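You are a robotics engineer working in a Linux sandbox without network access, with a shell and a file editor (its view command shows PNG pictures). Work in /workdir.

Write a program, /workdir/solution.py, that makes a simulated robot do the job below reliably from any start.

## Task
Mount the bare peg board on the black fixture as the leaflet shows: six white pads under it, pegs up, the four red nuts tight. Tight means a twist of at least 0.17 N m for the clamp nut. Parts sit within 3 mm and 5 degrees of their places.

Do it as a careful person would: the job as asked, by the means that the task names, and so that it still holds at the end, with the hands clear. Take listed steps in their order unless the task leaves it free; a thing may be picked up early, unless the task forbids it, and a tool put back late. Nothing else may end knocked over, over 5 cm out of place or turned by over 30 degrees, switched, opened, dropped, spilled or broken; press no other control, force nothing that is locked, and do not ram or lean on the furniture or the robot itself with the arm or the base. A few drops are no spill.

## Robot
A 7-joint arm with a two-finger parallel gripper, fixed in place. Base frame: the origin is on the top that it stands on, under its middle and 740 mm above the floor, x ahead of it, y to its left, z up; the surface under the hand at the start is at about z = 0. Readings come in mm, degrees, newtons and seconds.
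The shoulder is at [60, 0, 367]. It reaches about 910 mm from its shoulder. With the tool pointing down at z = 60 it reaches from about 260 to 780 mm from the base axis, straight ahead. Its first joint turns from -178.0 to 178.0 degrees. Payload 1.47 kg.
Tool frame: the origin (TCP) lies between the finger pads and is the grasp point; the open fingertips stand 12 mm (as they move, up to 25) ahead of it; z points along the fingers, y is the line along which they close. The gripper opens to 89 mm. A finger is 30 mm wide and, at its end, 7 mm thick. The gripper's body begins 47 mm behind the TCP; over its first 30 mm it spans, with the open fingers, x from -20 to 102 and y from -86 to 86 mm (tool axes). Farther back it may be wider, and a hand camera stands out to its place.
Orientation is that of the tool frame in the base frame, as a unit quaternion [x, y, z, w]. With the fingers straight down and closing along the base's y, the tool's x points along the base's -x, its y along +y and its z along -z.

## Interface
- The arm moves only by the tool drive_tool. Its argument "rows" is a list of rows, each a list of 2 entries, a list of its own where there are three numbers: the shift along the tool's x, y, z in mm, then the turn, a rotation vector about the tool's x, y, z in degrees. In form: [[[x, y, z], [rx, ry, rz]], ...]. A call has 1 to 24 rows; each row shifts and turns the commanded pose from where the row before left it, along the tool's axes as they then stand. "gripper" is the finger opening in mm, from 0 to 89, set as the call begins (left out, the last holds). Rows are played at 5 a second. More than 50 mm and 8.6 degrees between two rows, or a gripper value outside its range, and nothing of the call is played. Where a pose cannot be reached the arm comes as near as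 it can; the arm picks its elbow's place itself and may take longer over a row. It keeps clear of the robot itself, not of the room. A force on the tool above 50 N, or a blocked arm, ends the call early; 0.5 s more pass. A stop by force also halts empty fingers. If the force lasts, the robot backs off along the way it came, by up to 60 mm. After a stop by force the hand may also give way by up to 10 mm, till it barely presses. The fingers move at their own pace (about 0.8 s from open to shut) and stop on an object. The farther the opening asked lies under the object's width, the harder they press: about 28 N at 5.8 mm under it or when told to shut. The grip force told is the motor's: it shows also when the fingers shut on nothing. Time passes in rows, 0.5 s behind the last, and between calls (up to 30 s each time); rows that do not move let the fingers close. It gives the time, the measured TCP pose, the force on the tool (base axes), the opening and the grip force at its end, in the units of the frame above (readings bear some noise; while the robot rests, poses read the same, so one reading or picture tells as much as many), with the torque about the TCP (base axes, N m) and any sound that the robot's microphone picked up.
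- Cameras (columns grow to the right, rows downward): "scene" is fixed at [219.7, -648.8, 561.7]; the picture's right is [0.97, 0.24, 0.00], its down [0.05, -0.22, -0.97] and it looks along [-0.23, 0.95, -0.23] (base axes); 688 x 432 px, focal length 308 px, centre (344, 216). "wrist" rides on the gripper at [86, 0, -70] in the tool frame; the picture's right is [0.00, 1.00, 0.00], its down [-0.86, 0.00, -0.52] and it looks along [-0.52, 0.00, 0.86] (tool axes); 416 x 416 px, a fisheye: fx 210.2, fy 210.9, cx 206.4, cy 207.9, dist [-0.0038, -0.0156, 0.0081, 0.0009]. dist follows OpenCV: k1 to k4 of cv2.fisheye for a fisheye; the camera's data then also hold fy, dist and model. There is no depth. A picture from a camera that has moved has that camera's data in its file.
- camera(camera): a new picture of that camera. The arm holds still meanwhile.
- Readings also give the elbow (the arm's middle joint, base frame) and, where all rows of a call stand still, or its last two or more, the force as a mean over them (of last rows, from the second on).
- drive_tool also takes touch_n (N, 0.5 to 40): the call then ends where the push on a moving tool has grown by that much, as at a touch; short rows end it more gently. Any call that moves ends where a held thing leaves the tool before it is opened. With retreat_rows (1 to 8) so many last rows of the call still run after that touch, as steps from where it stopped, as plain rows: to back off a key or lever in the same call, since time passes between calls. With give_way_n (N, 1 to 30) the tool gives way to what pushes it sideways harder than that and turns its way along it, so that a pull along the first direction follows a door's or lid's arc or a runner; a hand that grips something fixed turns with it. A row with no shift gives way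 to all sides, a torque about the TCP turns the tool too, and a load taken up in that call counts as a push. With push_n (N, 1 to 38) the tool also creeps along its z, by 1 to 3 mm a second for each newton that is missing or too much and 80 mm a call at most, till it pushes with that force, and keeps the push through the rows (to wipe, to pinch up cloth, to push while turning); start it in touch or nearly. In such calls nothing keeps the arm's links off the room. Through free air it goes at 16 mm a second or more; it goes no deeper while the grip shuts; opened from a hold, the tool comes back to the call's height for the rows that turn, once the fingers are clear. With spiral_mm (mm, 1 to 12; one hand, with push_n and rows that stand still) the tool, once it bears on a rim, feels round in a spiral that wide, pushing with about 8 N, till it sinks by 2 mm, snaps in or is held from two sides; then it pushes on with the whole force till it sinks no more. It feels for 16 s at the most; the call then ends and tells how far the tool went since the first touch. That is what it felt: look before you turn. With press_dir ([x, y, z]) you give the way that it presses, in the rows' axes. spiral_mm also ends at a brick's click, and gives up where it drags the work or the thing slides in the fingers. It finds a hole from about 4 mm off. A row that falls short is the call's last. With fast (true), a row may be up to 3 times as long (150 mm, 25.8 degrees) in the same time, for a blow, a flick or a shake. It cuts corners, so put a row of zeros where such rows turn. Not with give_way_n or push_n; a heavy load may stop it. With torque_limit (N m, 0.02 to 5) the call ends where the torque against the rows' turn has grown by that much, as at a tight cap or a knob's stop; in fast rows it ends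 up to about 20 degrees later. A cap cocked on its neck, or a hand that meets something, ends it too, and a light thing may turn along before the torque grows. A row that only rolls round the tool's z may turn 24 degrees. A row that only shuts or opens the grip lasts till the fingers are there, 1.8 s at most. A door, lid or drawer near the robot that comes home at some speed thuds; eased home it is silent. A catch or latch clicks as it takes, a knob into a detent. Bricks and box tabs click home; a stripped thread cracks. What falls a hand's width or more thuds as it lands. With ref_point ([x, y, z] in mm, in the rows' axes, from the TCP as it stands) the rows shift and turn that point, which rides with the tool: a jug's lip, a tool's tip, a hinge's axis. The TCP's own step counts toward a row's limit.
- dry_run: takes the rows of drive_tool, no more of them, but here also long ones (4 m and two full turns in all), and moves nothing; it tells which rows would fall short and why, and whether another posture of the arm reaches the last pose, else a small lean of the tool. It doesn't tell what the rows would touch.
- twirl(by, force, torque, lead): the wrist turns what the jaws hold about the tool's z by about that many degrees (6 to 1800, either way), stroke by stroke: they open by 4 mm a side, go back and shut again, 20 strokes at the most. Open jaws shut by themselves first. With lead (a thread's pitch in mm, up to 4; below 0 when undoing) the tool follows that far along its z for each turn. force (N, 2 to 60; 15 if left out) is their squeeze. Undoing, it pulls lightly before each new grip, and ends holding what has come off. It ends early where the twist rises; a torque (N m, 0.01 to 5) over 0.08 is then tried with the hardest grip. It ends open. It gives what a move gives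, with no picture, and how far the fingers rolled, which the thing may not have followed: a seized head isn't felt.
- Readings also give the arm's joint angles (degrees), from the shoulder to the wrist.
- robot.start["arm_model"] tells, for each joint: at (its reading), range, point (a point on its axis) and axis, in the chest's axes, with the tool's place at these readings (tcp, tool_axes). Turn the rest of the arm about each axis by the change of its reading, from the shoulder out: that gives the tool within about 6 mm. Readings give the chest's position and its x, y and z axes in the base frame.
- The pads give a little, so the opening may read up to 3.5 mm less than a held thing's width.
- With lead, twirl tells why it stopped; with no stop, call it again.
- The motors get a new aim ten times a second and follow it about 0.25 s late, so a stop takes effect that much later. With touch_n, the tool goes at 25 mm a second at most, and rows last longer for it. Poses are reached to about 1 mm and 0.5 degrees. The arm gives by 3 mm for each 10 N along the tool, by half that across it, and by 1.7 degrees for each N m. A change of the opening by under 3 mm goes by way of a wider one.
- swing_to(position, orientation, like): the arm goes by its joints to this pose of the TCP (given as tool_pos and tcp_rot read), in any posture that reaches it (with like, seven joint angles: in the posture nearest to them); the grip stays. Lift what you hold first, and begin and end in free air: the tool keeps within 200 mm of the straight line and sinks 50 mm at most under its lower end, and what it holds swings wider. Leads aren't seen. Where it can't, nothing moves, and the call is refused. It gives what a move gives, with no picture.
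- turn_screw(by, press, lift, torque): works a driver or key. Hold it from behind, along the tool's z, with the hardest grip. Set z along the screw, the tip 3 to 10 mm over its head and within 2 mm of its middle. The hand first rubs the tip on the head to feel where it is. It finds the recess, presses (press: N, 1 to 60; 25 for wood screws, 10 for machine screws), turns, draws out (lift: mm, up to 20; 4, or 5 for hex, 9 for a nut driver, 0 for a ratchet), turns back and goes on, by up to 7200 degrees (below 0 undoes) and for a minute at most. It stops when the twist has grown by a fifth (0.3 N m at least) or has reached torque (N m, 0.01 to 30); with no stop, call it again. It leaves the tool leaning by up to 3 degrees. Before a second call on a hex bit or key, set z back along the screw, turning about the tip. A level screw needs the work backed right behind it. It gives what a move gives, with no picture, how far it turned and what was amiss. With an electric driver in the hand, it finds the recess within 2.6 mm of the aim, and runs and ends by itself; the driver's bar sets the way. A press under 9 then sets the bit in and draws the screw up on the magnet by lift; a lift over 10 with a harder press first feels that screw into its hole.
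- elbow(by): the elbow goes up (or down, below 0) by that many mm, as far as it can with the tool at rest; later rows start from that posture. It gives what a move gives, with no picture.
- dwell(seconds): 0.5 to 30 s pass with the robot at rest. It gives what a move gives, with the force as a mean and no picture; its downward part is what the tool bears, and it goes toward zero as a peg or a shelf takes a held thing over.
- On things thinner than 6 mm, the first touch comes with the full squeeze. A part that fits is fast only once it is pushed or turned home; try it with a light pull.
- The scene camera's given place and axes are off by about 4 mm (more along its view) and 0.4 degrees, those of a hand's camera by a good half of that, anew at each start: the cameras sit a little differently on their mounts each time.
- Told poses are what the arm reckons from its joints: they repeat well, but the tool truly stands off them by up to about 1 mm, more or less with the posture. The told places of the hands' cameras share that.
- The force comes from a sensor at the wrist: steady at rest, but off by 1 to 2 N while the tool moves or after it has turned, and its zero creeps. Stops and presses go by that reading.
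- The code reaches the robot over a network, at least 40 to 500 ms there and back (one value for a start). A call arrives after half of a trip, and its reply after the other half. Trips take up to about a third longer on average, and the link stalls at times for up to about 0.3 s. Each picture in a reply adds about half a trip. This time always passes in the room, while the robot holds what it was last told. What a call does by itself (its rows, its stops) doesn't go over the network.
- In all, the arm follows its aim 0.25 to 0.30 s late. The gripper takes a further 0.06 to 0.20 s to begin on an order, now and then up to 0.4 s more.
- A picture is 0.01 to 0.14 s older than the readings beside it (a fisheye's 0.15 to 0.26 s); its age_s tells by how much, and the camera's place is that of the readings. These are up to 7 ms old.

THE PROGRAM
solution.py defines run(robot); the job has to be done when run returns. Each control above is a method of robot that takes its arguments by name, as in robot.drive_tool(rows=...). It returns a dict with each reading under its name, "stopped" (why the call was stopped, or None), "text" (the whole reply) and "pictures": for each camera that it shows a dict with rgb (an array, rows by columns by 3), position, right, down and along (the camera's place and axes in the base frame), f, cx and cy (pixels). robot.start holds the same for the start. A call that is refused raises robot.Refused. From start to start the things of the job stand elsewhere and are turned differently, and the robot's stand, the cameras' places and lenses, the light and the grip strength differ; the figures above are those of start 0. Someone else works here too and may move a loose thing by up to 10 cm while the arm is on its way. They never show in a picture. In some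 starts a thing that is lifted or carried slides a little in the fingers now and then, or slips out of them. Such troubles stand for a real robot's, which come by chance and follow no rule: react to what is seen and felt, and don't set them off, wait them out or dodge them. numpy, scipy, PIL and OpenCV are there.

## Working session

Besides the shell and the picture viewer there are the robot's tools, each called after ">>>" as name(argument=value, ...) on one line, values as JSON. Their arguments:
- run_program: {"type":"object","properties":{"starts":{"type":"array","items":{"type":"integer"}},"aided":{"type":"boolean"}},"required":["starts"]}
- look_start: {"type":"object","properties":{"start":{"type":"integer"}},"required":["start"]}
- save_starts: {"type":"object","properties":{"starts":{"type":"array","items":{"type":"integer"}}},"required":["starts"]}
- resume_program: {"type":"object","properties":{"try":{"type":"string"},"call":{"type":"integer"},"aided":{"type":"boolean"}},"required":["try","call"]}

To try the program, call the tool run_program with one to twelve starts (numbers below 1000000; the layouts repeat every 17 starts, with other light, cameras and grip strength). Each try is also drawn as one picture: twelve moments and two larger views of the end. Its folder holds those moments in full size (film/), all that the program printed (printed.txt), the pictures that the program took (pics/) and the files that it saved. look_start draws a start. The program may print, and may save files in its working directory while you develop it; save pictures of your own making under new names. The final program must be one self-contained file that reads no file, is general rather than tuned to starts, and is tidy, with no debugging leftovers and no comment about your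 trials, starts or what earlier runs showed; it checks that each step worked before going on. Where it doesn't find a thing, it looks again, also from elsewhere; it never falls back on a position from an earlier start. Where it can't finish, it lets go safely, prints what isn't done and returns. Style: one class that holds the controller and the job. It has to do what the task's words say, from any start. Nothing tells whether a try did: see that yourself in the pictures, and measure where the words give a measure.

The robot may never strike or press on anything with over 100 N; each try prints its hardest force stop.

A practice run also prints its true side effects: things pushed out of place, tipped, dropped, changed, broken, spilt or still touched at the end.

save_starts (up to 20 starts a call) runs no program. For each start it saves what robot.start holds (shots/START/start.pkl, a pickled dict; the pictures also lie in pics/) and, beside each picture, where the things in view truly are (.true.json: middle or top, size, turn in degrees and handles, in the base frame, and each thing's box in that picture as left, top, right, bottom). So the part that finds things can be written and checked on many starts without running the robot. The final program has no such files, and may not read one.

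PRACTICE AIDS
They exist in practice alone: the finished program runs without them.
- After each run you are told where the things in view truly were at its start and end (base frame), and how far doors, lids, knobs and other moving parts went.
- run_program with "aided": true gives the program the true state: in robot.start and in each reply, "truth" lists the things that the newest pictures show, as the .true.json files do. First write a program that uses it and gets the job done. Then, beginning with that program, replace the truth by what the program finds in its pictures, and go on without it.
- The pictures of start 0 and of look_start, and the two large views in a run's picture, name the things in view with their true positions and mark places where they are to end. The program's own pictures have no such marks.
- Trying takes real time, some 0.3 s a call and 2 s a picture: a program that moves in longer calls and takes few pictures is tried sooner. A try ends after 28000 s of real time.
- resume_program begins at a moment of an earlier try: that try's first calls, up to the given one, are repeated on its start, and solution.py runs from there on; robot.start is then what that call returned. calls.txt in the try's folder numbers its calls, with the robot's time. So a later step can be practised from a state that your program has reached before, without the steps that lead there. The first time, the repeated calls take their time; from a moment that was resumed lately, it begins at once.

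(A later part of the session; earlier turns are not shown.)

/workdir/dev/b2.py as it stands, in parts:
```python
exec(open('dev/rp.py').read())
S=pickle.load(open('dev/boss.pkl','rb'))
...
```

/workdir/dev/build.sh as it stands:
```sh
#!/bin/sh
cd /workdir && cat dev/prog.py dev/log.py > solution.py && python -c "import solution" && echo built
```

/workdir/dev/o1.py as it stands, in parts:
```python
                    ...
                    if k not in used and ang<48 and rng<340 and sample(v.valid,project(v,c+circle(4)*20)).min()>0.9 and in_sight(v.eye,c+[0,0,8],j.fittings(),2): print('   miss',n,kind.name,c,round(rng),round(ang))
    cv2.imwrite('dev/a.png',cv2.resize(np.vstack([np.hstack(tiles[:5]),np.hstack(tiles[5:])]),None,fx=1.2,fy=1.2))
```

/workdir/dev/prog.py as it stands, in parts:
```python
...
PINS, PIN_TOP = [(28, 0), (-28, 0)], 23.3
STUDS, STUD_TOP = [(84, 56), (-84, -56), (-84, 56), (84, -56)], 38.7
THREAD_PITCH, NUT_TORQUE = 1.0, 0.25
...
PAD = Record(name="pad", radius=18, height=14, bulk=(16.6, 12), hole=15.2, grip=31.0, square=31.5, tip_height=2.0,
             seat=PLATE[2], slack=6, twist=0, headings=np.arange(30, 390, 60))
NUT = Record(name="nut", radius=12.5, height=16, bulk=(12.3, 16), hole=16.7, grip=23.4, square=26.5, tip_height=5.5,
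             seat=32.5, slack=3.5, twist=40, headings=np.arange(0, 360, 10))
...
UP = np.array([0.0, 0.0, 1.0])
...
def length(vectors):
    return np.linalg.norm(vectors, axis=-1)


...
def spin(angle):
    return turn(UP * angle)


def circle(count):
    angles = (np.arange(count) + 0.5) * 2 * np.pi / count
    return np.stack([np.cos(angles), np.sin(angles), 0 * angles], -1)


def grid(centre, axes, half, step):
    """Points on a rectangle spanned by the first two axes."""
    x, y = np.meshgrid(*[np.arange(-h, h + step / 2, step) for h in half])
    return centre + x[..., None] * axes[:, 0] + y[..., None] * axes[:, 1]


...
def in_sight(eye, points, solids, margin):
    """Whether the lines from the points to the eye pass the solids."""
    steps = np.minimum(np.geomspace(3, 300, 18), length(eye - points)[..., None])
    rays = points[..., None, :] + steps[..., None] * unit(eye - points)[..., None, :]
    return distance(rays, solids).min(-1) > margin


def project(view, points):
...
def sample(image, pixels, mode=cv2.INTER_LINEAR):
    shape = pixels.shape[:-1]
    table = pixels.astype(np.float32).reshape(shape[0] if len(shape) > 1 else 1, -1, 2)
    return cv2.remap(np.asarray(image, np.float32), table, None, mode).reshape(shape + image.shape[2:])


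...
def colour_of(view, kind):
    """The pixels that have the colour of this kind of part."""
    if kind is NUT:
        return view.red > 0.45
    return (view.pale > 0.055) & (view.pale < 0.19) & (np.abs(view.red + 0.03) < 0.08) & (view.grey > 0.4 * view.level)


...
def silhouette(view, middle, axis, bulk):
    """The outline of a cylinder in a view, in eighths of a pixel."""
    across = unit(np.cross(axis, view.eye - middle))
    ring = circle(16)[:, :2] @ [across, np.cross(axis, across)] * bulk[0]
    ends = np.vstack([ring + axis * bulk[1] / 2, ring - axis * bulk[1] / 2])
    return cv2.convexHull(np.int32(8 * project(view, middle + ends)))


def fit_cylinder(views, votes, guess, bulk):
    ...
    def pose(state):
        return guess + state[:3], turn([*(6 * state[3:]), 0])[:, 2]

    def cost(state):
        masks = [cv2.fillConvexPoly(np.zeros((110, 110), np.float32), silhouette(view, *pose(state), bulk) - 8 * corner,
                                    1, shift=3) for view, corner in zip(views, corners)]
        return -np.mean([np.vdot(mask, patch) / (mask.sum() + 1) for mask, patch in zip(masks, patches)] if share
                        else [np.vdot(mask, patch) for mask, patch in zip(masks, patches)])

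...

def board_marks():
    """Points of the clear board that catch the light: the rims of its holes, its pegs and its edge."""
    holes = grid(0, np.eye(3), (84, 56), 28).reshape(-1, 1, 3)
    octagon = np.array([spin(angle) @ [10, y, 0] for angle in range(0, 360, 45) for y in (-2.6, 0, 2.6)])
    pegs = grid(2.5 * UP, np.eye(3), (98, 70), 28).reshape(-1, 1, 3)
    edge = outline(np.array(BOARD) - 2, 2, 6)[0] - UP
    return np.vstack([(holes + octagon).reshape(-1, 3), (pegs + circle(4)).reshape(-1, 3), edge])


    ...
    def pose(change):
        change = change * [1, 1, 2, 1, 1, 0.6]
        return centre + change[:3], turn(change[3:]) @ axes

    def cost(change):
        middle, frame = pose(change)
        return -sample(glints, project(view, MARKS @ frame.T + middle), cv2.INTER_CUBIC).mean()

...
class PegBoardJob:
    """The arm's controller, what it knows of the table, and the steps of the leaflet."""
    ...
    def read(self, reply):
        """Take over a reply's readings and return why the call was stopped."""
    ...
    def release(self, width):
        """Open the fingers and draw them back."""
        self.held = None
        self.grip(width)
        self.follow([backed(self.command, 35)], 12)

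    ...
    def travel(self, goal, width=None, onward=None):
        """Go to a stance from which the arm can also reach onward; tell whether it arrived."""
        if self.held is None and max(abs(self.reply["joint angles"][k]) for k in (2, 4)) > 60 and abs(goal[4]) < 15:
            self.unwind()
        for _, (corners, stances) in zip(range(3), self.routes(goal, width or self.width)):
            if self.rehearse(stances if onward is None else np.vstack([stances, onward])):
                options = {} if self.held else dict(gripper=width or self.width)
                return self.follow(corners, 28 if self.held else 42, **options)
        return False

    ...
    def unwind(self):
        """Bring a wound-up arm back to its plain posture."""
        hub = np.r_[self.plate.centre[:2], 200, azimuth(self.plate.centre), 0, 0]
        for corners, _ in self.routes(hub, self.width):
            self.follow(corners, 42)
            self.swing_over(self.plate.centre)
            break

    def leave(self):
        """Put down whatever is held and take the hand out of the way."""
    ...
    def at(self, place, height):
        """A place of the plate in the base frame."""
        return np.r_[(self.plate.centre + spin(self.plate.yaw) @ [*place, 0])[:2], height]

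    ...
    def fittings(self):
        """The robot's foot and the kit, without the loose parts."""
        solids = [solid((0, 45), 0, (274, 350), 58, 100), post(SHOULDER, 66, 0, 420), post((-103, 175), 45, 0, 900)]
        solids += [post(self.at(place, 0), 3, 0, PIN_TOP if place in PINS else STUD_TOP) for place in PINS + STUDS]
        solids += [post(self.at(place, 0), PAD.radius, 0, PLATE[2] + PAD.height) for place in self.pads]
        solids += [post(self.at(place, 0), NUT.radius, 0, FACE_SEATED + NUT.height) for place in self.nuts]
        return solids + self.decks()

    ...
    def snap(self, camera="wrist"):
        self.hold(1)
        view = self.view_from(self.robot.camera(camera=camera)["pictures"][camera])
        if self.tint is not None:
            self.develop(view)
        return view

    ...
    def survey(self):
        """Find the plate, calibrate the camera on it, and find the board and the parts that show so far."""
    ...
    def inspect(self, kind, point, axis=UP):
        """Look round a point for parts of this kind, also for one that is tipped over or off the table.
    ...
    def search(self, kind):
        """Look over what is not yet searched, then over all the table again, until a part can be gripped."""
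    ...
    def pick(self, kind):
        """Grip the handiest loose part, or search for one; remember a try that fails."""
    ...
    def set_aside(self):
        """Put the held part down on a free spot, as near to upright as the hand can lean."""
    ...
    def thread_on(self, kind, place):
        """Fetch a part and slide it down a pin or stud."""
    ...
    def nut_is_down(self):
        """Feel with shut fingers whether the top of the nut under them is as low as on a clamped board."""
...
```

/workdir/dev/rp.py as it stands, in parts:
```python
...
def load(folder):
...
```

```bash
cd /workdir; grep -v "^    #[0-9]* drive\|swing\|>unwind" runs/016_start6/printed.txt | cut -c1-200
```

```text
    #5 camera
<fit_plate plate [ 458.5 -120.    12. ] 134.79 mount [ 0.  0. -0.] [0. 0. 0.] 
    #9 camera
    #14 camera
<fit_plate plate [ 458.2 -119.9   12. ] 134.97 mount [-1.3  0.8 -4. ] [-1.  2. -1.] 
<review None 
    #18 camera
    #22 camera
    #26 camera
    #30 camera
    #34 camera
    #41 camera
<fit_plate plate [ 458.2 -120.    12. ] 134.95 mount [-1.7  0.7 -2.3] [-0.  1. -1.] 
<review None 
    #45 camera
<locate_board True board [ 652.5 -314.7   47. ] [-45.1   0.1  -0.1] 0.81
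<review None p(227,136) n(558,-222) n(370,-254) p(258,-139) p(322,-188) n(607,-76) p(264,14) p(353,75) p(369,-8) n(520,-9)
=========== make it upside down nut
>pick nut
    #49 camera
<look view p(227,136) n(558,-222) n(370,-254) p(258,-139) p(322,-188) p(264,14) p(353,75) p(369,-8) n(520,-9) n(607,-76 AXIS[ -0.  -0. -10.] z8)
>close_on nut@[607.1 -76.5   0. ] [589.3 -71.7  29.2 345.   52.    0. ] 37.4
<close_on True 
>set_aside
>inspect nut [598.5 -60.    0. ] [-0.6  0.8  0. ]
    #62 camera nut[596.0, -62.0, 12.0] yaw 33.0 TILT 90
<look view p(227,136) n(558,-222) n(370,-254) p(258,-139) p(322,-188) p(264,14) p(353,75) p(369,-8) n(520,-9)
    #66 camera nut[596.0, -62.0, 12.0] yaw 33.0 TILT 90
<look view p(227,136) n(558,-222) n(370,-254) p(258,-139) p(322,-188) p(264,14) p(353,75) p(369,-8) n(519,-10)
    #70 camera nut[596.0, -62.0, 12.0] yaw 33.0 TILT 90
<look view p(227,136) n(558,-222) n(370,-254) p(258,-139) p(322,-188) p(264,14) p(353,75) p(369,-8) n(519,-10)
    #74 camera nut[596.0, -62.0, 12.0] yaw 33.0 TILT 90
<look view p(227,136) n(558,-222) n(370,-254) p(258,-139) p(322,-188) p(264,14) p(353,75) p(369,-8) n(519,-10)
  fit_cylinder [594.5 -62.   10. ] -> [594.7 -63.2  11.6] [ 54. -84.  12.] 0.82
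>pick nut
>close_on nut@[594.7 -63.2   0. ] [587.9 -52.6  30.7 122.7 -40.    0. ] 39.0
<close_on True 
>set_aside
>inspect nut [598.5 -60.    0. ] [ 0.1 -0.   1. ]
    #89 camera nut[602.0, -57.0, 8.0] yaw -163.0 TILT 180
<look view p(227,136) n(558,-222) n(370,-254) p(258,-139) p(322,-188) p(264,14) p(353,75) p(369,-8) n(519,-10) n(601,-58)
>pick nut
>close_on nut@[600.9 -57.8   0. ] [600.9 -57.8  30.4 345.    0.    0. ] 37.4
<close_on True 
=========== fetched nut
    #95 camera nut[602.0, -59.0, 8.0] yaw -164.0 TILT 180
>set_aside
    #104 camera
<look view p(227,136) n(558,-222) n(370,-254) p(258,-139) p(322,-188) p(264,14) p(353,75) p(369,-8) n(519,-10) n(599,-61)
    #108 camera
<look view p(227,136) n(558,-222) n(370,-254) p(258,-139) p(322,-188) p(264,14) p(353,75) p(369,-8) n(598,-61) n(519,-10)
    #112 camera
<look view p(227,136) n(370,-254) p(258,-139) p(322,-188) p(264,14) p(353,75) p(369,-8) n(519,-10) n(559,-223) n(598,-61)
=========== make it upside down pad
>pick pad
    #116 camera
<look view p(227,136) p(258,-139) p(264,14) p(353,75) p(369,-8) n(519,-10) n(559,-223) n(598,-61) p(322,-188 AXIS[ -0.  -0. -10.] z7) n(370,-254)
>close_on pad@[ 322.1 -188.2    0. ] [ 330.7 -197.1   30.6  314.2  -40.     0. ] 45.0
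<close_on True 
>set_aside
>inspect pad [ 278.5 -240.     0. ] [1. 0. 0.]
    #132 camera
<look view p(227,136) p(264,14) p(353,75) p(369,-8) n(519,-10) n(559,-223) n(598,-61) n(370,-254) p(258,-140)
    #139 camera
<look view p(227,136) p(264,14) p(353,75) p(369,-8) n(519,-10) n(559,-223) n(598,-61) p(258,-139) n(370,-254)
    #143 camera
<look view p(227,136) p(264,14) p(353,75) p(369,-8) n(519,-10) n(559,-223) n(598,-61) n(370,-254) p(259,-139)
    #147 camera
<look view p(227,136) p(264,14) p(353,75) p(369,-8) n(519,-10) n(559,-223) n(598,-61) p(259,-139) n(371,-254)
  fit_cylinder [ 280.5 -250.    10. ] -> [ 277.  -248.8   17.2] [ 98.   8. -16.] 0.58
>pick pad
>close_on pad@[ 277.  -248.8    0. ] [ 289.3 -247.8   30.6    4.5  -40.     0. ] 50
<close_on True 
>set_aside
>inspect pad [ 278.5 -240.     0. ] [0.1 0.  1. ]
    #163 camera
<look view p(227,136) p(264,14) p(353,75) p(369,-8) n(519,-10) n(559,-223) n(598,-61) p(259,-139) n(371,-254) p(286,-240 AXIS[ -0.  -0. -10.] z7)
>pick pad
>close_on pad@[ 285.6 -240.     0. ] [ 295.1 -248.    30.6  320.2  -40.     0. ] 45.0
<close_on True 
>set_aside
>inspect pad [ 278.5 -240.     0. ] [1. 0. 0.]
    #179 camera
<look view p(227,136) p(264,14) p(353,75) p(369,-8) n(519,-10) n(559,-223) n(598,-61) p(259,-139) n(371,-254)
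    #186 camera
<look view p(227,136) p(264,14) p(353,75) p(369,-8) n(519,-10) n(559,-223) n(598,-61) p(258,-140) n(370,-255)
  travel FAILED [ 144.2 -237.1   76.2    4.    10.     0. ]
    #193 camera
<look view p(227,136) p(264,14) p(353,75) p(369,-8) n(519,-10) n(559,-223) n(598,-61) n(370,-255) p(258,-141)
    #200 camera
<look view p(227,136) p(264,14) p(353,75) p(369,-8) n(519,-10) n(559,-223) n(598,-61) p(258,-141) n(370,-255)
  fit_cylinder [ 276.5 -232.    10. ] -> [ 274.6 -233.3   16.9] [-98. -13.  12.] 0.58
>pick pad
>close_on pad@[ 274.6 -233.3    0. ] [ 286.8 -231.7   30.6    7.7  -40.     0. ] 50
<close_on True 
>set_aside
>inspect pad [ 278.5 -240.     0. ] [0.1 0.  1. ]
    #216 camera
<look view p(227,136) p(264,14) p(353,75) p(369,-8) n(519,-10) n(559,-223) n(598,-61) p(258,-141) n(370,-255) p(280,-244)
>pick pad
>close_on pad@[ 280.4 -243.8    0. ] [ 280.4 -243.8   26.7  333.7    0.     0. ] 45.0
<close_on True 
=========== fetched pad
    #225 camera
>set_aside
    #234 camera
<look view p(227,136) p(264,14) p(353,75) p(369,-8) n(519,-10) n(559,-223) n(598,-61) p(279,-241) p(259,-139) n(371,-254)
    #238 camera
<look view p(227,136) p(264,14) p(353,75) p(369,-8) n(519,-10) n(559,-223) n(598,-61) n(371,-254) p(259,-139) p(278,-241)
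    #242 camera
<look view p(227,136) p(264,14) p(353,75) p(369,-8) n(519,-10) n(559,-223) n(598,-61) p(259,-139) p(278,-241) n(370,-254)
>leave
real seconds 471
```

```bash
cd /workdir; cat > dev/n1.py <<'EOF'
exec(open('dev/rp.py').read())
from PIL import Image
tiles=[]
for f in ('runs/016_start2','runs/016_start6'):
    j,L,cams,V=load(f)
    for k in cams:
        v=V(k)
        for t in v.truth:
            if 'nut' in t['name']:
                c=np.array(t['centre'],float); r=length(v.eye-c)
                px=project(v,c[None])[0]
                if r<260 and sample(v.valid,px[None])[0]>0.9 and (t['tilt']>100 or r<170):
                    s=int(210*22/r)
                    im=cv2.getRectSubPix(np.uint8(v.rgb),(2*s,2*s),tuple(px.astype(float)))
                    im=cv2.resize(im,(190,190),interpolation=cv2.INTER_CUBIC)
                    im=np.uint8(np.clip(im*(150/max(np.median(im),1)),0,255))
                    cv2.putText(im,f"{k} r{r:.0f} t{t['tilt']}",(2,12),0,0.45,(0,0,255),1)
                    tiles.append((t['tilt'],im))
tiles=[im for _,im in sorted(tiles,key=lambda x:-x[0])][:32]
while len(tiles)%8: tiles.append(np.zeros_like(tiles[0]))
Image.fromarray(np.vstack([np.hstack(tiles[i:i+8]) for i in range(0,len(tiles),8)])).save('dev/a.png')
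EOF
python dev/n1.py
```

```text
(no output)
```

View /workdir/dev/a.png

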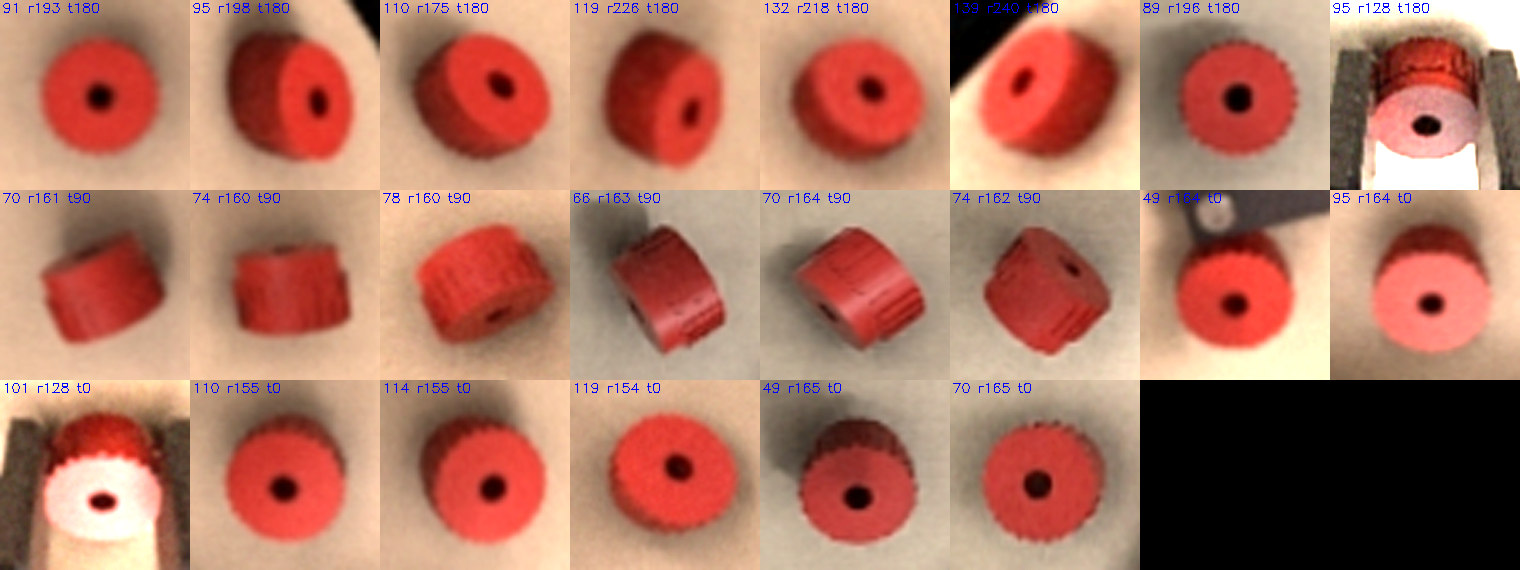

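```bash
cd /workdir; cat > dev/n2.py <<'EOF'
exec(open('dev/rp.py').read())
j,L,cams,V=load('runs/016_start6')
for k in cams[10:]:
    print(k,[(t['name'][-10:],t['centre'],t['tilt']) for t in L[k][2].get('truth',[]) if abs(t['centre'][0]-600)<20 and abs(t['centre'][1]+60)<20 or abs(t['centre'][0]-280)<20 and abs(t['centre'][1]+240)<20])
print(L[cams[-1]][2].get('truth'))
EOF
python dev/n2.py | cut -c1-600
```

```text
49 [('clamp nut', [608.0, -76.0, 8.0], 0)]
62 [('clamp nut', [596.0, -62.0, 12.0], 90)]
66 [('clamp nut', [596.0, -62.0, 12.0], 90)]
70 [('clamp nut', [596.0, -62.0, 12.0], 90)]
74 [('clamp nut', [596.0, -62.0, 12.0], 90)]
89 [('clamp nut', [602.0, -57.0, 8.0], 180)]
95 [('clamp nut', [602.0, -59.0, 8.0], 180)]
104 []
108 []
112 []
116 []
132 []
139 []
143 []
147 []
163 []
179 []
186 []
193 []
200 []
216 []
225 []
234 []
238 []
242 []
[]
```

```bash
cd /workdir; cp dev/prog.py dev/prog_v3.py; python - <<'EOF'
s=open('dev/prog.py').read()
old='''        if self.held is None and max(abs(self.reply["joint angles"][k]) for k in (2, 4)) > 60 and abs(goal[4]) < 15:
            self.unwind()
'''
new='''        wound = max(abs(self.reply["joint angles"][k]) for k in (2, 4)) > 60
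        if wound and self.held is None and length(goal[:3] - self.position) > 150:
            self.unwind()
'''
assert old in s; s=s.replace(old,new)
old=s[s.index('    def cost(state):\n        masks = [cv2.fillConvexPoly'):s.index('def board_marks')]
new='''    def masks(state):
        outlines = [silhouette(view, *pose(state), bulk) - 8 * corner for view, corner in zip(views, corners)]
        return np.array([cv2.fillConvexPoly(np.zeros((110, 110), np.float32), line, 1, shift=3) for line in outlines])

    corners = [np.int32(project(view, guess)) - 55 for view in views]
    patches = np.array([cv2.getRectSubPix(vote, (110, 110), (corner + 54.5).tolist())
                        for vote, corner in zip(votes, corners)])
    starts = [np.r_[0, 0, 0, tilt * direction[:2]] for tilt, count in ((7, 3), (15, 5)) for direction in circle(count)]
    best = min((minimize(lambda state: -np.vdot(masks(state), patches), start, method="Nelder-Mead", options=dict(
        initial_simplex=start + 5 * np.vstack([np.zeros(5), np.eye(5)]), xatol=0.2, fatol=1, maxfev=300))
        for start in starts), key=lambda fit: fit.fun).x
    return *pose(best), np.vdot(masks(best), patches) / (masks(best).sum() + 1)


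'''
s=s.replace(old,new)
open('dev/prog.py','w').write(s)
EOF
cat > dev/t_nut.py <<'EOF'

_full = PegBoardJob.run
def _test(self):
    self.survey()
    spot = self.spot
    kind = NUT
    def faked(view, k):
        parts = spot(view, k)
        for p in parts:
            if k is kind: p.axis = -UP
        return parts
    self.spot = faked
    for _ in range(4):
        self.pick(kind)
        if self.held: break
    for p in self.loose: p.axis = UP
    self.spot = spot
    self.set_aside()
    for _ in range(3):
        a, self.astray = self.astray, None
        self.inspect(kind, a.point, a.axis)
        self.loose = [p for p in self.loose if p.kind is PAD or length(p.foot - a.point) < 30]
        self.pick(kind)
        if self.held and self.held.ready: break
        self.set_aside()
    print('=========== holding the flipped nut')
    for place in STUDS[:2]:
        self.thread_on(NUT, place)
        self.snap()
        print('twirl', self.read(self.robot.twirl(by=1200, force=15, torque=NUT_TORQUE, lead=THREAD_PITCH)))
        self.release(NUT.grip + 14)
        self.nuts.append(place)
        self.snap()
        self.nut_is_down()
def _run(self):
    if abs(self.robot.start['tool_pos'][0] - 414.7) < 1 and abs(self.robot.start['tool_pos'][1] - 53) < 1:
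        try: _test(self)
        finally: self.leave()
    else: _full(self)
PegBoardJob.run = _run
EOF
python - <<'EOF'
import pickle
for s in (2,3,10): print(pickle.load(open(f'/workdir/shots/{s}/start.pkl','rb'))['tool_pos'])
EOF
cat dev/prog.py dev/log.py dev/t_nut.py > solution.py; python -c "import solution"
```

```text
[415.0, 53.0, 329.7]
[320.4, 372.6, 282.4]
[524.5, -103.5, 259.6]
```

>>> run_program(starts=[3,2], aided=true)

```text
start 3: the program ran to its end; ended at 1076 s after 361 calls; force stops 0; side effects: none; picture: runs/017_start3/film.png
truly, at the start (base frame, mm): spacer pad middle [245.0, 177.0, 7.0], turned 24.0 degrees; spacer pad middle [253.0, 422.0, 7.0], turned -4.0 degrees; spacer pad middle [424.0, 140.0, 7.0], turned 91.0 degrees; spacer pad middle [262.0, 274.0, 7.0], turned 40.0 degrees; spacer pad middle [123.0, 230.0, 7.0], turned -161.0 degrees; spacer pad middle [255.0, 365.0, 7.0], turned -158.0 degrees; bare peg board middle [685.0, 290.0, 47.0], turned 0.0 degrees; clamp nut middle [338.0, 174.0, 8.0], turned -78.0 degrees; clamp nut middle [544.0, 278.0, 8.0], turned 126.0 degrees; clamp nut middle [185.0, 222.0, 8.0], turned 117.0 degrees; clamp nut middle [604.0, 314.0, 8.0], turned -112.0 degrees; fixture leaflet middle [550.0, 540.0, 133.0], turned -1.0 degrees; four-stud bridge middle [20.0, 335.0, 12.0], turned 0.0 degrees; brown led block middle [20.0, 215.0, 13.0], turned 0.0 degrees
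truly, at the end (base frame, mm): spacer pad middle [382.0, 290.0, 19.0], turned 0.0 degrees; spacer pad middle [326.0, 234.0, 19.0], turned -60.0 degrees; spacer pad middle [438.0, 290.0, 19.0], turned 120.0 degrees; spacer pad middle [494.0, 346.0, 19.0], turned 60.0 degrees; spacer pad middle [494.0, 234.0, 19.0], turned -180.0 degrees; spacer pad middle [326.0, 347.0, 19.0], turned 180.0 degrees; bare peg board middle [410.0, 291.0, 26.0], turned 0.0 degrees; clamp nut middle [494.0, 346.0, 34.0], turned -106.0 degrees; clamp nut middle [326.0, 346.0, 34.0], turned 169.0 degrees; clamp nut middle [326.0, 234.0, 34.0], turned 123.0 degrees; clamp nut middle [494.0, 234.0, 34.0], turned 117.0 degrees; fixture leaflet middle [550.0, 540.0, 133.0], turned -1.0 degrees; four-stud bridge middle [20.0, 335.0, 12.0], turned 0.0 degrees; brown led block middle [20.0, 215.0, 13.0], turned 0.0 degrees
, 74.7] w=23.2 g=21.8 F=[2.6, -0.5, 1.0] j=[17, 31, 10, 123, -12, 27, -33]   
>feel_down nut [494.  234.3  63.3  70.1   0.    0. ]
    #345 drive 14 {'touch_n': 6} t=916.7 p=[493.4, 234.0, 63.4] w=23.2 g=21.6 F=[-0.3, 0.2, 0.3] j=[18, 33, 10, 122, -13, 26, -32] stopped in row 12: the force on the tool changed by as much as was asked; the commanded po  
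<feel_down True 
>tighten
    #346 twirl 0 {'by': 1200, 'force': 15, 'torque': 0.25, 'lead': 1.0} t=977.6 p=[493.8, 234.3, 59.8] w=35.7 g=0.0 F=[-2.7, 0.4, -1.3] j=[63, 40, -34, 119, 41, 33, 172]  1140.0 
    #347 drive 2 {'touch_n': 3} t=978.6 p=[493.8, 234.3, 59.8] w=35.7 g=0.0 F=[0.0, 0.0, 0.0] j=[63, 40, -34, 119, 41, 33, 172]   
    #348 twirl 0 {'by': 1200, 'force': 15, 'torque': 0.25, 'lead': 1.0} t=1055.2 p=[493.8, 234.6, 57.6] w=35.7 g=0.0 F=[2.0, -0.5, 1.3] j=[46, 35, -16, 121, 22, 28, 98] the twist at the wrist rose to the torque asked for 1045.0 
<tighten True 
    #349 drive 5 {'gripper': 37.4} t=1056.8 p=[493.8, 234.6, 57.5] w=37.6 g=0.0 F=[2.2, -0.4, 1.1] j=[46, 35, -16, 121, 22, 28, 98]   
    #350 drive 4  t=1058.2 p=[494.1, 234.3, 93.2] w=37.6 g=0.2 F=[1.9, -0.3, 1.2] j=[48, 30, -19, 122, 19, 32, 100]   
>nut_is_down
    #351 drive 5 {'gripper': 0} t=1060.3 p=[494.1, 234.4, 93.1] w=0.0 g=17.5 F=[1.9, 0.0, 1.3] j=[48, 30, -19, 122, 19, 32, 100]   
    #352 drive 3  t=1061.5 p=[493.7, 234.2, 74.6] w=0.0 g=18.1 F=[2.2, -0.2, 1.4] j=[47, 32, -18, 122, 21, 30, 99]   
    #353 drive 18 {'touch_n': 2} t=1064.7 p=[494.1, 234.3, 66.7] w=0.0 g=17.8 F=[-0.4, 0.2, 0.7] j=[46, 34, -17, 121, 21, 29, 99] stopped in row 13: the force on the tool changed by as much as was asked; the commanded po  
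    #354 drive 5 {'gripper': 89} t=1067.1 p=[494.1, 234.3, 66.6] w=88.9 g=0.1 F=[-0.1, 0.0, 0.2] j=[46, 34, -17, 121, 21, 29, 99]   
    #355 drive 4  t=1068.5 p=[494.0, 234.4, 101.1] w=88.9 g=0.3 F=[-0.1, 0.0, -0.2] j=[48, 29, -20, 122, 18, 33, 101]   
<nut_is_down True 
>recheck_board
    #357 drive 20 {'gripper': 89} t=1073.2 p=[354.6, 244.7, 132.2] w=88.9 g=0.1 F=[0.7, -0.3, 0.6] j=[39, 4, 1, 156, 0, 10, 0]   
    #359 camera
<locate_board True board [409.8 291.   25.3] [-0.   0.2 -0.4] 0.93
<recheck_board view 
<fit_plate plate [409.4 289.2  12. ] -0.00 mount [ 0.9 -4.1  9.6] [-3. -0. -0.] 
<board_sits True 
The board is mounted and its four nuts are tight.
>leave
    #361 drive 4 {'gripper': 89} t=1076.1 p=[409.0, 289.7, 200.4] w=88.9 g=0.1 F=[0.7, -0.1, 0.1] j=[39, 8, 1, 130, 0, 42, 0]   
real seconds 1282

start 2: the program ran to its end; ended at 413 s after 237 calls; force stops 0; side effects: none; picture: runs/017_start2/film.png
truly, at the start (base frame, mm): spacer pad middle [286.0, 156.0, 7.0], turned -124.0 degrees; spacer pad middle [325.0, 61.0, 7.0], turned 0.0 degrees; spacer pad middle [275.0, 217.0, 7.0], turned 125.0 degrees; spacer pad middle [209.0, 322.0, 7.0], turned 37.0 degrees; spacer pad middle [500.0, 163.0, 7.0], turned 40.0 degrees; spacer pad middle [138.0, 460.0, 7.0], turned 32.0 degrees; bare peg board middle [685.0, 290.0, 47.0], turned 0.0 degrees; clamp nut middle [278.0, 372.0, 8.0], turned -175.0 degrees; clamp nut middle [90.0, 302.0, 8.0], turned -179.0 degrees; clamp nut middle [587.0, 251.0, 8.0], turned 50.0 degrees; clamp nut middle [577.0, 320.0, 8.0], turned 89.0 degrees
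truly, at the end (base frame, mm): spacer pad middle [286.0, 156.0, 7.0], turned -124.0 degrees; spacer pad middle [325.0, 61.0, 7.0], turned 0.0 degrees; spacer pad middle [275.0, 217.0, 7.0], turned 125.0 degrees; spacer pad middle [218.0, 252.0, 7.0], turned 40.0 degrees; spacer pad middle [500.0, 163.0, 7.0], turned 40.0 degrees; spacer pad middle [138.0, 460.0, 7.0], turned 32.0 degrees; bare peg board middle [685.0, 290.0, 47.0], turned 0.0 degrees; clamp nut middle [592.0, 131.0, 8.0], turned 123.0 degrees; clamp nut middle [90.0, 302.0, 8.0], turned -179.0 degrees; clamp nut middle [587.0, 251.0, 8.0], turned 50.0 degrees; clamp nut middle [577.0, 320.0, 8.0], turned 89.0 degrees; fixture leaflet middle [465.0, 573.0, 133.0], turned 1.0 degrees; four-stud bridge middle [20.0, 335.0, 12.0], turned 0.0 degrees; brown led block middle [20.0, 215.0, 13.0], turned 0.0 degrees
 p(325,61) p(139,460) p(219,252) n(577,319) n(591,130)
>pick nut
    #221 drive 6 {'gripper': 37.4} t=378.6 p=[591.2, 129.9, 75.1] w=37.6 g=0.1 F=[-0.1, -0.2, 0.0] j=[7, 38, 7, 109, -7, 34, 4]   
>close_on nut@[591.4 130.1   0. ] [591.4 130.1  30.4  15.    0.    0. ] 37.4
    #222 drive 16 {'touch_n': 5} t=382.6 p=[591.7, 129.6, 30.8] w=37.6 g=0.1 F=[0.2, 0.1, -0.1] j=[8, 44, 6, 108, -8, 28, 4]   
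    #223 drive 5 {'gripper': 0} t=384.9 p=[591.6, 129.6, 30.9] w=23.2 g=27.7 F=[0.0, 0.1, 0.1] j=[8, 44, 6, 108, -8, 28, 4]   
<close_on True 
    #225 drive 16  t=389.4 p=[494.7, 345.1, 79.4] w=23.2 g=27.8 F=[0.1, 0.0, -0.3] j=[19, 40, 21, 107, -23, 37, -26]   
    #227 camera nut[494.0, 345.0, 57.0] yaw 148.0 TILT 179
<held_slide -0.5 
    #228 drive 2  t=392.1 p=[494.9, 346.8, 74.7] w=23.2 g=28.3 F=[0.1, 0.0, -0.3] j=[20, 41, 20, 106, -23, 37, -26]   
>feel_down nut [494.7 345.5  63.4  80.    0.    0. ]
    #229 drive 14 {'touch_n': 6} t=395.8 p=[494.7, 346.4, 58.0] w=23.2 g=27.6 F=[-0.1, -0.1, -0.2] j=[20, 43, 19, 106, -24, 35, -25]   
<feel_down False 
    #230 drive 5  t=397.7 p=[494.9, 346.0, 79.4] w=23.2 g=27.6 F=[-0.1, 0.1, -0.2] j=[19, 41, 21, 106, -23, 37, -26]   
>leave
>set_aside
    #232 drive 15  t=401.9 p=[592.3, 130.5, 56.1] w=23.2 g=27.6 F=[-0.1, -0.1, 0.0] j=[1, 41, 13, 108, -16, 32, -30]   
    #233 drive 23 {'touch_n': 3} t=406.8 p=[592.4, 130.8, 30.9] w=23.2 g=27.7 F=[0.0, -0.1, 0.5] j=[2, 45, 12, 107, -17, 30, -30] stopped in row 21: the force on the tool changed by as much as was asked; the commanded po  
    #234 drive 5 {'gripper': 35.0} t=408.9 p=[592.4, 130.9, 30.8] w=35.2 g=0.1 F=[0.1, 0.1, -0.2] j=[2, 45, 12, 107, -17, 30, -30]   
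    #235 drive 4  t=410.6 p=[591.9, 130.3, 65.9] w=35.2 g=0.1 F=[-0.1, 0.2, 0.1] j=[0, 40, 14, 109, -16, 33, -31]   
    #237 drive 8 {'gripper': 89} t=413.3 p=[408.9, 289.3, 199.2] w=88.8 g=0.0 F=[0.0, -0.1, -0.1] j=[17, 8, 23, 131, -5, 42, 4]   
CRASH Traceback (most recent call last):
  File "solution.py", line 1350, in run
    try: PegBoardJob(_Proxy(robot)).run()
         ~~~~~~~~~~~~~~~~~~~~~~~~~~~~~~^^
  File "solution.py", line 1390, in _run
    try: _test(self)
         ~~~~~^^^^^^
  File "solution.py", line 1381, in _test
    self.thread_on(NUT, place)
    ~~~~~~~~~~~~~~^^^^^^^^^^^^
  File "solution.py", line 1331, in g
    r = f(self, *a, **k)
  File "solution.py", line 1084, in thread_on
    raise RuntimeError(f"a {kind.name} does not go on")
RuntimeError: a nut does not go on

real seconds 410
```

```bash
cd /workdir; cat > dev/sum.sh <<'EOF'
#!/bin/sh
# short digest of a logged try
grep -v "^    #[0-9]* drive\|^    #[0-9]* swing\|^    #[0-9]* camera$\|^<close_on True\|^<feel_down True\|^>feel_down\|^<review\|^<fit_plate plate\|^<pad_sits True\|^<recheck\|^>recheck\|^>tighten\|^<tighten True\|^>nut_is_down\|^>pick" $1/printed.txt | sed 's/{.*}//; s/j=\[[^]]*\]//' | cut -c1-${2:-170}
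EOF
chmod +x dev/sum.sh; dev/sum.sh runs/017_start3
```

```text
>unwind
<locate_board True board [684.7 290.2  46.3] [ 0.   0.1 -0. ] 0.77
>thread_on pad (28, 0)
<look view n(185,221) p(255,364) p(245,177) p(262,273) n(337,174) n(544,278) p(254,422) p(424,140)
>close_on pad@[424.2 139.7   0. ] [424.2 139.7  26.7   1.3   0.    0. ] 45.0
<held_slide 0.2 
>thread_on pad (-28, 0)
<look view n(185,221) p(255,364) n(544,278) p(254,422) p(245,177) p(262,273) n(337,175)
>close_on pad@[245.  176.8   0. ] [245.  176.8  26.7  54.3   0.    0. ] 45.0
<held_slide 0.0 
<look view n(185,221) p(255,364) n(544,278) p(254,422) p(262,273) n(337,175)
>thread_on pad (84, 56)
<look view n(185,221) n(544,278) p(253,421) p(255,364) p(262,274) n(338,175)
>close_on pad@[262.3 273.6   0. ] [262.3 273.6  26.7  10.1   0.    0. ] 45.0
<held_slide -0.3 
>thread_on pad (-84, -56)
<look view n(185,221) n(544,278) n(338,175) p(254,423) p(255,365)
>close_on pad@[253.7 422.5   0. ] [253.7 422.5  26.7  86.4   0.    0. ] 45.0
<held_slide 0.5 
>thread_on pad (-84, 56)
>close_on pad@[255. 365.   0.] [255.  365.   26.7 351.6   0.    0. ] 45.0
<close_on False 
>inspect pad [255. 365.   0.] [0. 0. 1.]
<look view n(185,221) n(544,278) n(338,175) p(222,302) p(123,230)
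<look view n(544,278) n(338,175) p(123,230) p(222,302) n(185,222)
<look view n(544,278) n(338,175) p(123,230) p(222,301) n(185,222)
<look view n(544,278) p(123,230) p(222,301) n(185,222) n(337,175)
  fit_cylinder [307. 277.  22.] -> [352.6 229.8 -44. ] [ 33. -83. -45.] 0.4
<look view n(544,278) p(123,230) p(222,301) n(185,222) n(337,175)
<look view n(544,278) p(123,230) p(222,301) n(185,221) n(338,174)
<look view n(544,278) p(123,230) p(222,301) n(185,221) n(338,174)
  fit_cylinder [361. 249.  22.] -> [394.4 198.4  -3.8] [-42. -83. -37.] 0.57
<look view n(544,278) p(123,230) n(185,221) n(338,174) p(222,302)
>close_on pad@[221.8 301.7   0. ] [221.8 301.7  26.7  57.7   0.    0. ] 45.0
<held_slide -3.3 
>thread_on pad (84, -56)
<look view n(544,278) n(185,221) n(338,174) p(123,231)
>close_on pad@[123.5 230.6   0. ] [126.4 233.9  30.6  48.5 -40.    0. ] 45.0
>set_aside
>inspect pad [130.7 292.9   0. ] [-0. -0.  1.]
<look view n(544,278) n(185,221) n(338,174) p(131,293)
>close_on pad@[131.4 293.2   0. ] [131.4 293.2  26.7  50.2   0.    0. ] 45.0
<held_slide 0.5 
<look view n(544,278) n(185,221) n(338,174)
<locate_board True board [684.5 290.2  45.9] [0.1 0.2 0.1] 0.77
>grip_board board [409.9 290.1  26. ] [0.1 0.  0. ] 0.00
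<locate_board True board [684.9 290.2  46.1] [ 0.1  0.4 -0.1] 0.71
<grip_board True 
>set_board board [409.9 290.1  26. ] [0.1 0.  0. ] 0.00
<locate_board True board [411.4 292.   61.6] [0.4 0.1 0.1] 0.76
<locate_board True board [409.6 291.3  48.1] [-0.   0.3  0.2] 0.80
<locate_board True board [409.8 290.9  25.2] [-0.   0.3 -0.3] 1.03
<board_sits True 
>thread_on nut (84, 56)
<look view n(544,278) n(185,221) n(337,175)
>close_on nut@[337.3 174.6   0. ] [337.3 174.6  30.4  90.    0.    0. ] 37.4
<held_slide 0.3 
    #243 twirl 0  t=402.6 p=[493.6, 346.5, 58.9] w=37.6 g=0.0 F=[-1.9, 0.1, -0.7]   1130.0 
    #245 twirl 0  t=480.9 p=[493.5, 345.5, 56.2] w=35.7 g=0.0 F=[1.7, -0.3, 0.6]  the twist at the wrist rose to the torque asked for 1038.0 
<nut_is_down True 
>thread_on nut (-84, -56)
<look view n(544,278) n(185,221)
>close_on nut@[185.2 221.2   0. ] [185.3 221.3  29.5  60.  -12.    0. ] 37.4
>set_aside
>inspect nut [190.7 272.9   0. ] [-0. -0.  1.]
<look view n(544,278) n(191,274)
>close_on nut@[191.1 273.6   0. ] [191.1 273.6  30.4  60.    0.    0. ] 37.4
<held_slide 0.5 
    #281 twirl 0  t=600.0 p=[325.9, 234.1, 60.7] w=35.7 g=0.1 F=[-2.3, 0.3, -1.1]   1140.0 
    #283 twirl 0  t=677.9 p=[325.6, 234.7, 56.3] w=35.7 g=0.0 F=[1.9, -0.3, 0.9]  the twist at the wrist rose to the torque asked for 1051.0 
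<nut_is_down True 
>thread_on nut (-84, 56)
<look view n(544,278) n(604,314)
>close_on nut@[544.2 277.9   0. ] [544.1 277.9  29.5   0.   12.    0. ] 37.4
>set_aside
>inspect nut [610.7 172.9   0. ] [ 0. -0.  1.]
<look view n(604,314) n(610,173)
>close_on nut@[609.9 173.2   0. ] [609.9 173.2  30.4  15.    0.    0. ] 37.4
<held_slide 0.7 
    #318 twirl 0  t=796.4 p=[325.6, 345.8, 60.2] w=37.6 g=0.1 F=[-1.6, 0.3, -0.9]   1140.0 
    #320 twirl 0  t=874.8 p=[325.6, 345.7, 58.0] w=35.7 g=0.0 F=[1.6, -0.6, 1.2]  the twist at the wrist rose to the torque asked for 1045.0 
<nut_is_down True 
>thread_on nut (84, -56)
<look view n(604,314)
>inspect nut [603.7 313.9   0. ] [0. 0. 1.]
<look view n(603,314)
>close_on nut@[603.5 314.5   0. ] [603.5 314.5  30.4 180.    0.    0. ] 37.4
<held_slide -0.0 
    #346 twirl 0  t=977.6 p=[493.8, 234.3, 59.8] w=35.7 g=0.0 F=[-2.7, 0.4, -1.3]   1140.0 
    #348 twirl 0  t=1055.2 p=[493.8, 234.6, 57.6] w=35.7 g=0.0 F=[2.0, -0.5, 1.3]  the twist at the wrist rose to the torque asked for 1045.0 
<nut_is_down True 
<locate_board True board [409.8 291.   25.3] [-0.   0.2 -0.4] 0.93
<board_sits True 
The board is mounted and its four nuts are tight.
>leave
real seconds 1282
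```

View /workdir/runs/017_start3/film.png

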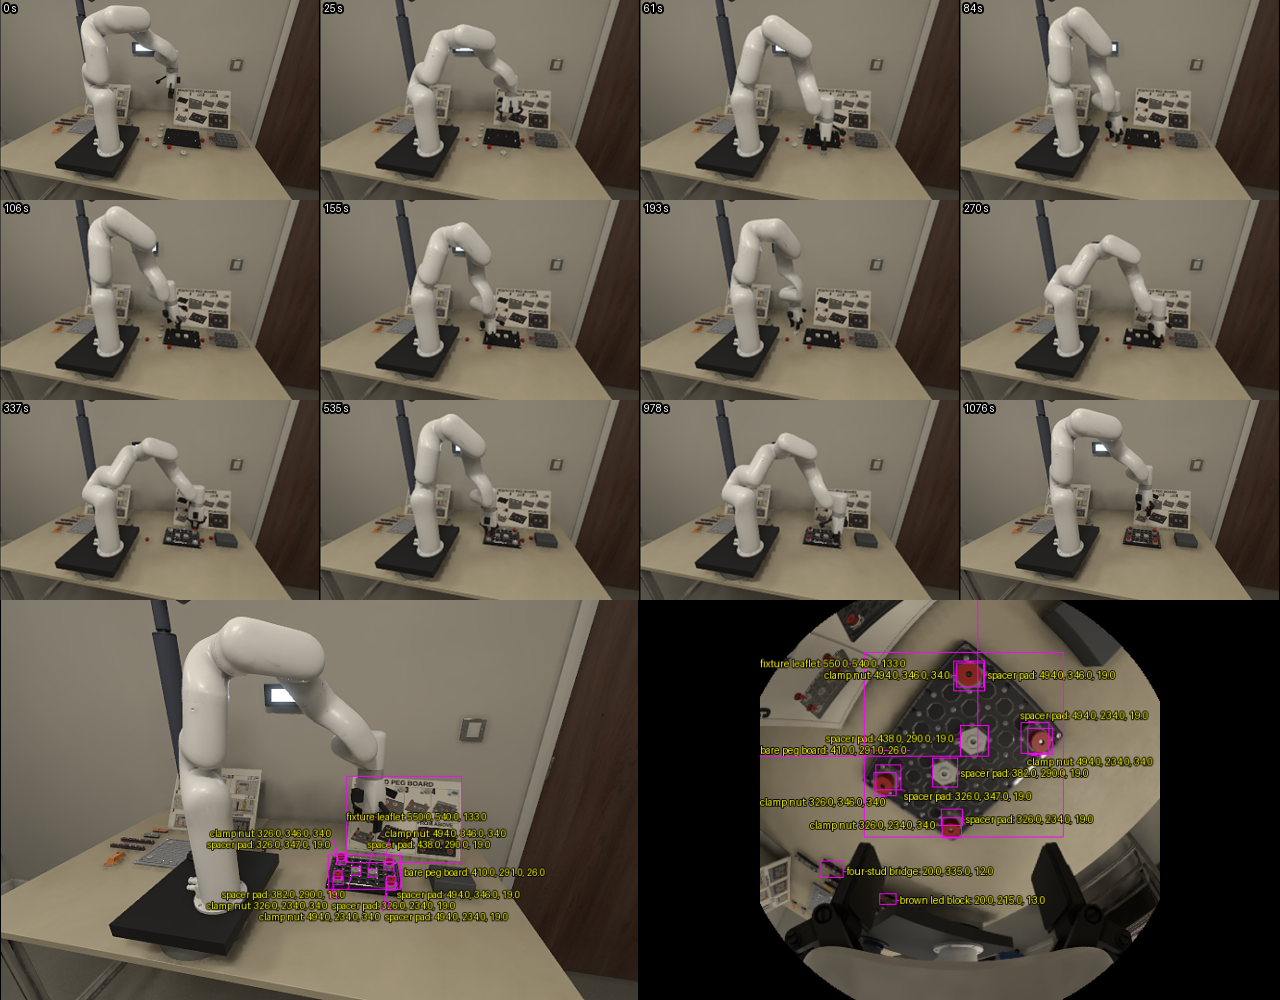

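```bash
cd /workdir; grep -n -A4 ">inspect pad \[255" runs/017_start3/printed.txt | cut -c1-200; cat > dev/s1.py <<'EOF'
exec(open('dev/rp.py').read())
from PIL import Image
import re
f='runs/017_start3'
j,L,cams,V=load(f)
txt=open(f+'/printed.txt').read()
k0=int(re.search(r'>inspect pad \[255.*?#(\d+) camera',txt,re.S).group(1))
tiles=[]
for k in [c for c in cams if c>=k0][:3]:
    v=V(k); m=colour_of(v,PAD)*v.valid
    print(k,v.level)
    for g in ([307,277,22],[361,249,22]):
        px=project(v,np.array([g],float)); print(px,sample(v.grey,px)/v.level,sample(v.pale,px),sample(v.red,px))
    tiles.append(np.vstack([np.uint8(v.rgb),np.uint8(np.dstack([m*255]*3))]))
Image.fromarray(np.hstack(tiles)).save('dev/a.png')
EOF
python dev/s1.py
```

```text
126:>inspect pad [255. 365.   0.] [0. 0. 1.]
127-    #122 drive 8 {'gripper': 89} t=172.4 p=[193.1, 326.7, 115.9] w=88.9 g=0.1 F=[0.2, -0.2, 0.2] j=[68, 4, -2, 158, -30, 10, 63]   
128-    #124 camera
129-<look view n(185,221) n(544,278) n(338,175) p(222,302) p(123,230)
130-    #126 drive 3 {'gripper': 89} t=174.8 p=[268.7, 304.3, 88.1] w=88.9 g=0.1 F=[0.0, 0.0, 0.2] j=[62, 13, -10, 154, -33, 6, 66]   
124 109.333336
[[323.13 140.37]] [0.42] [0.17] [-0.04]
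[[366.58 116.59]] [0.39] [0.15] [-0.05]
128 110.0
[[259.08 196.32]] [0.4] [0.14] [-0.05]
[[319.72 143.42]] [0.43] [0.14] [-0.07]
132 117.0
[[199.67  46.31]] [0.27] [0.16] [-0.01]
[[233.61 -11.84]] [0.] [0.] [0.]
```

View /workdir/dev/a.png

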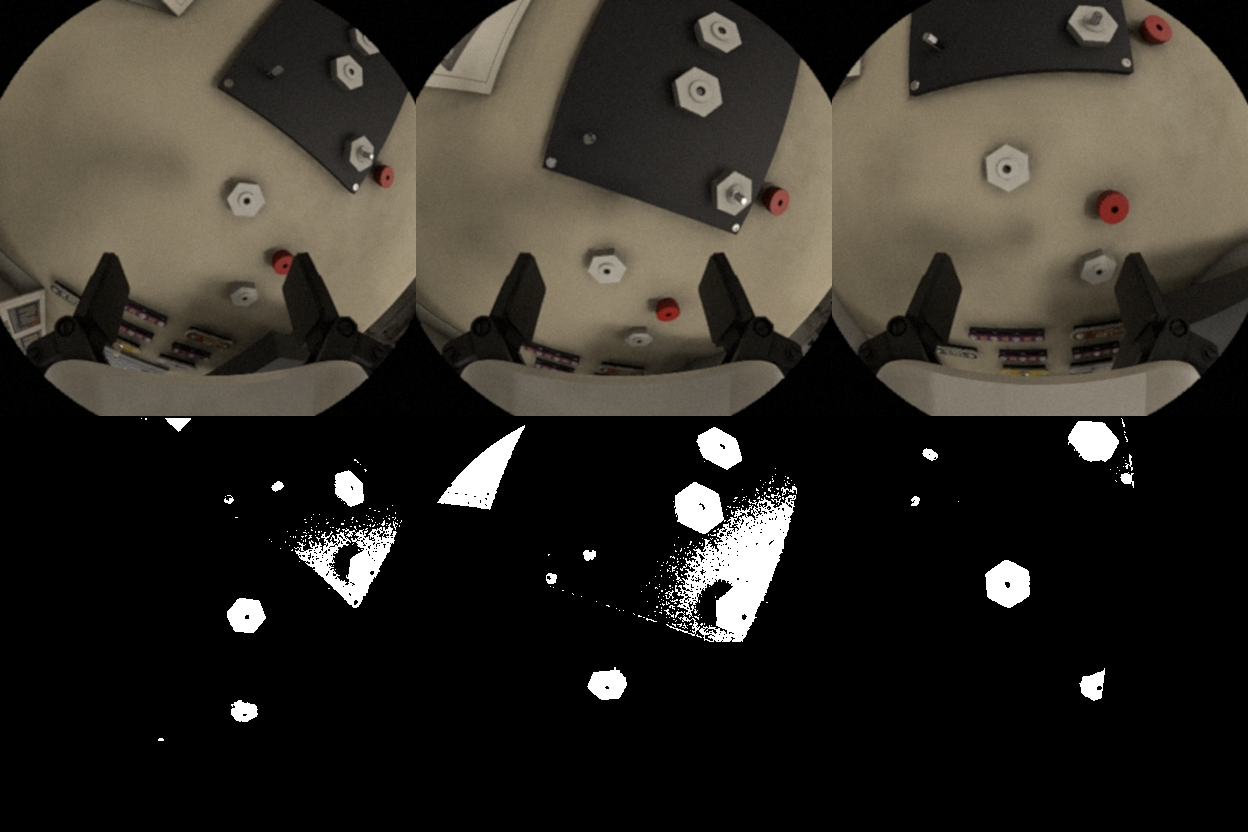

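```bash
cd /workdir; cat > dev/s2.py <<'EOF'
exec(open('dev/rp.py').read())
for f in sorted(glob.glob('runs/01[3567]_start*')):
    try: j,L,cams,V=load(f)
    except Exception as e: print(f,e); continue
    P=[];S=[]
    pts=grid(j.plate.centre,spin(j.plate.yaw),(100,70),10).reshape(-1,3)
    pts=pts[np.min([length(pts[:,:2]-j.at(p,0)[:2]) for p in PINS+STUDS],0)>32]
    for k in cams[:40]:
        v=V(k)
        if any('bare' in t['name'] and length(np.array(t['centre'][:2])-j.plate.centre[:2])<200 for t in v.truth): break
        px=project(v,pts); ok=(sample(v.valid,px)>0.9)&(length(pts-v.eye)<280)
        if ok.sum()>20: P.append(np.percentile(sample(v.grey,px)[ok],85)/v.level)
        for t in v.truth:
            if 'pad' in t['name']:
                c=np.array(t['centre'],float)
                if length(c-v.eye)<280:
                    m=cv2.fillConvexPoly(np.zeros(v.grey.shape,np.uint8),silhouette(v,c-UP,UP,(14.5,10)),1,shift=3)>0
                    if m.sum()>50 and v.valid[m].min()>0 and in_sight(v.eye,c+8*UP,j.fittings(),3): S.append(np.percentile(v.grey[m],[15,50])/v.level)
    S=np.array(S)
    print(f,'plate max',np.round(np.sort(P)[-3:],2),'pad p15 (min,10%,med)',np.percentile(S[:,0],[0,10,50]),'pad p50',np.percentile(S[:,1],[0,10,50]))
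EOF
python dev/s2.py
```

```text
runs/013_start0 [Errno 2] No such file or directory: 'runs/013_start0/log.pkl'
runs/013_start13 [Errno 2] No such file or directory: 'runs/013_start13/log.pkl'
runs/013_start14 [Errno 2] No such file or directory: 'runs/013_start14/log.pkl'
runs/013_start2 [Errno 2] No such file or directory: 'runs/013_start2/log.pkl'
runs/013_start4 [Errno 2] No such file or directory: 'runs/013_start4/log.pkl'
runs/013_start5 [Errno 2] No such file or directory: 'runs/013_start5/log.pkl'
runs/013_start6 [Errno 2] No such file or directory: 'runs/013_start6/log.pkl'
runs/013_start7 [Errno 2] No such file or directory: 'runs/013_start7/log.pkl'
runs/013_start8 [Errno 2] No such file or directory: 'runs/013_start8/log.pkl'
runs/013_start9 [Errno 2] No such file or directory: 'runs/013_start9/log.pkl'
runs/015_start1 plate max [0.53 0.54 1.08] pad p15 (min,10%,med) [0.37 0.42 0.66] pad p50 [0.77 0.84 1.06]
runs/015_start15 plate max [0.51 0.55 0.56] pad p15 (min,10%,med) [0.39 0.5  0.74] pad p50 [0.78 0.85 1.18]
runs/016_start2 plate max [0.45 0.46 0.56] pad p15 (min,10%,med) [0.29 0.46 0.76] pad p50 [0.82 1.04 1.27]
runs/016_start6 plate max [0.52 0.52 0.54] pad p15 (min,10%,med) [0.33 0.41 0.49] pad p50 [1.08 1.1  1.31]
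runs/017_start2 plate max [0.54 0.55 0.59] pad p15 (min,10%,med) [0.3  0.41 0.65] pad p50 [0.79 0.82 1.26]
runs/017_start3 plate max [0.53 0.55 0.58] pad p15 (min,10%,med) [0.37 0.47 0.73] pad p50 [0.78 0.86 1.23]
```

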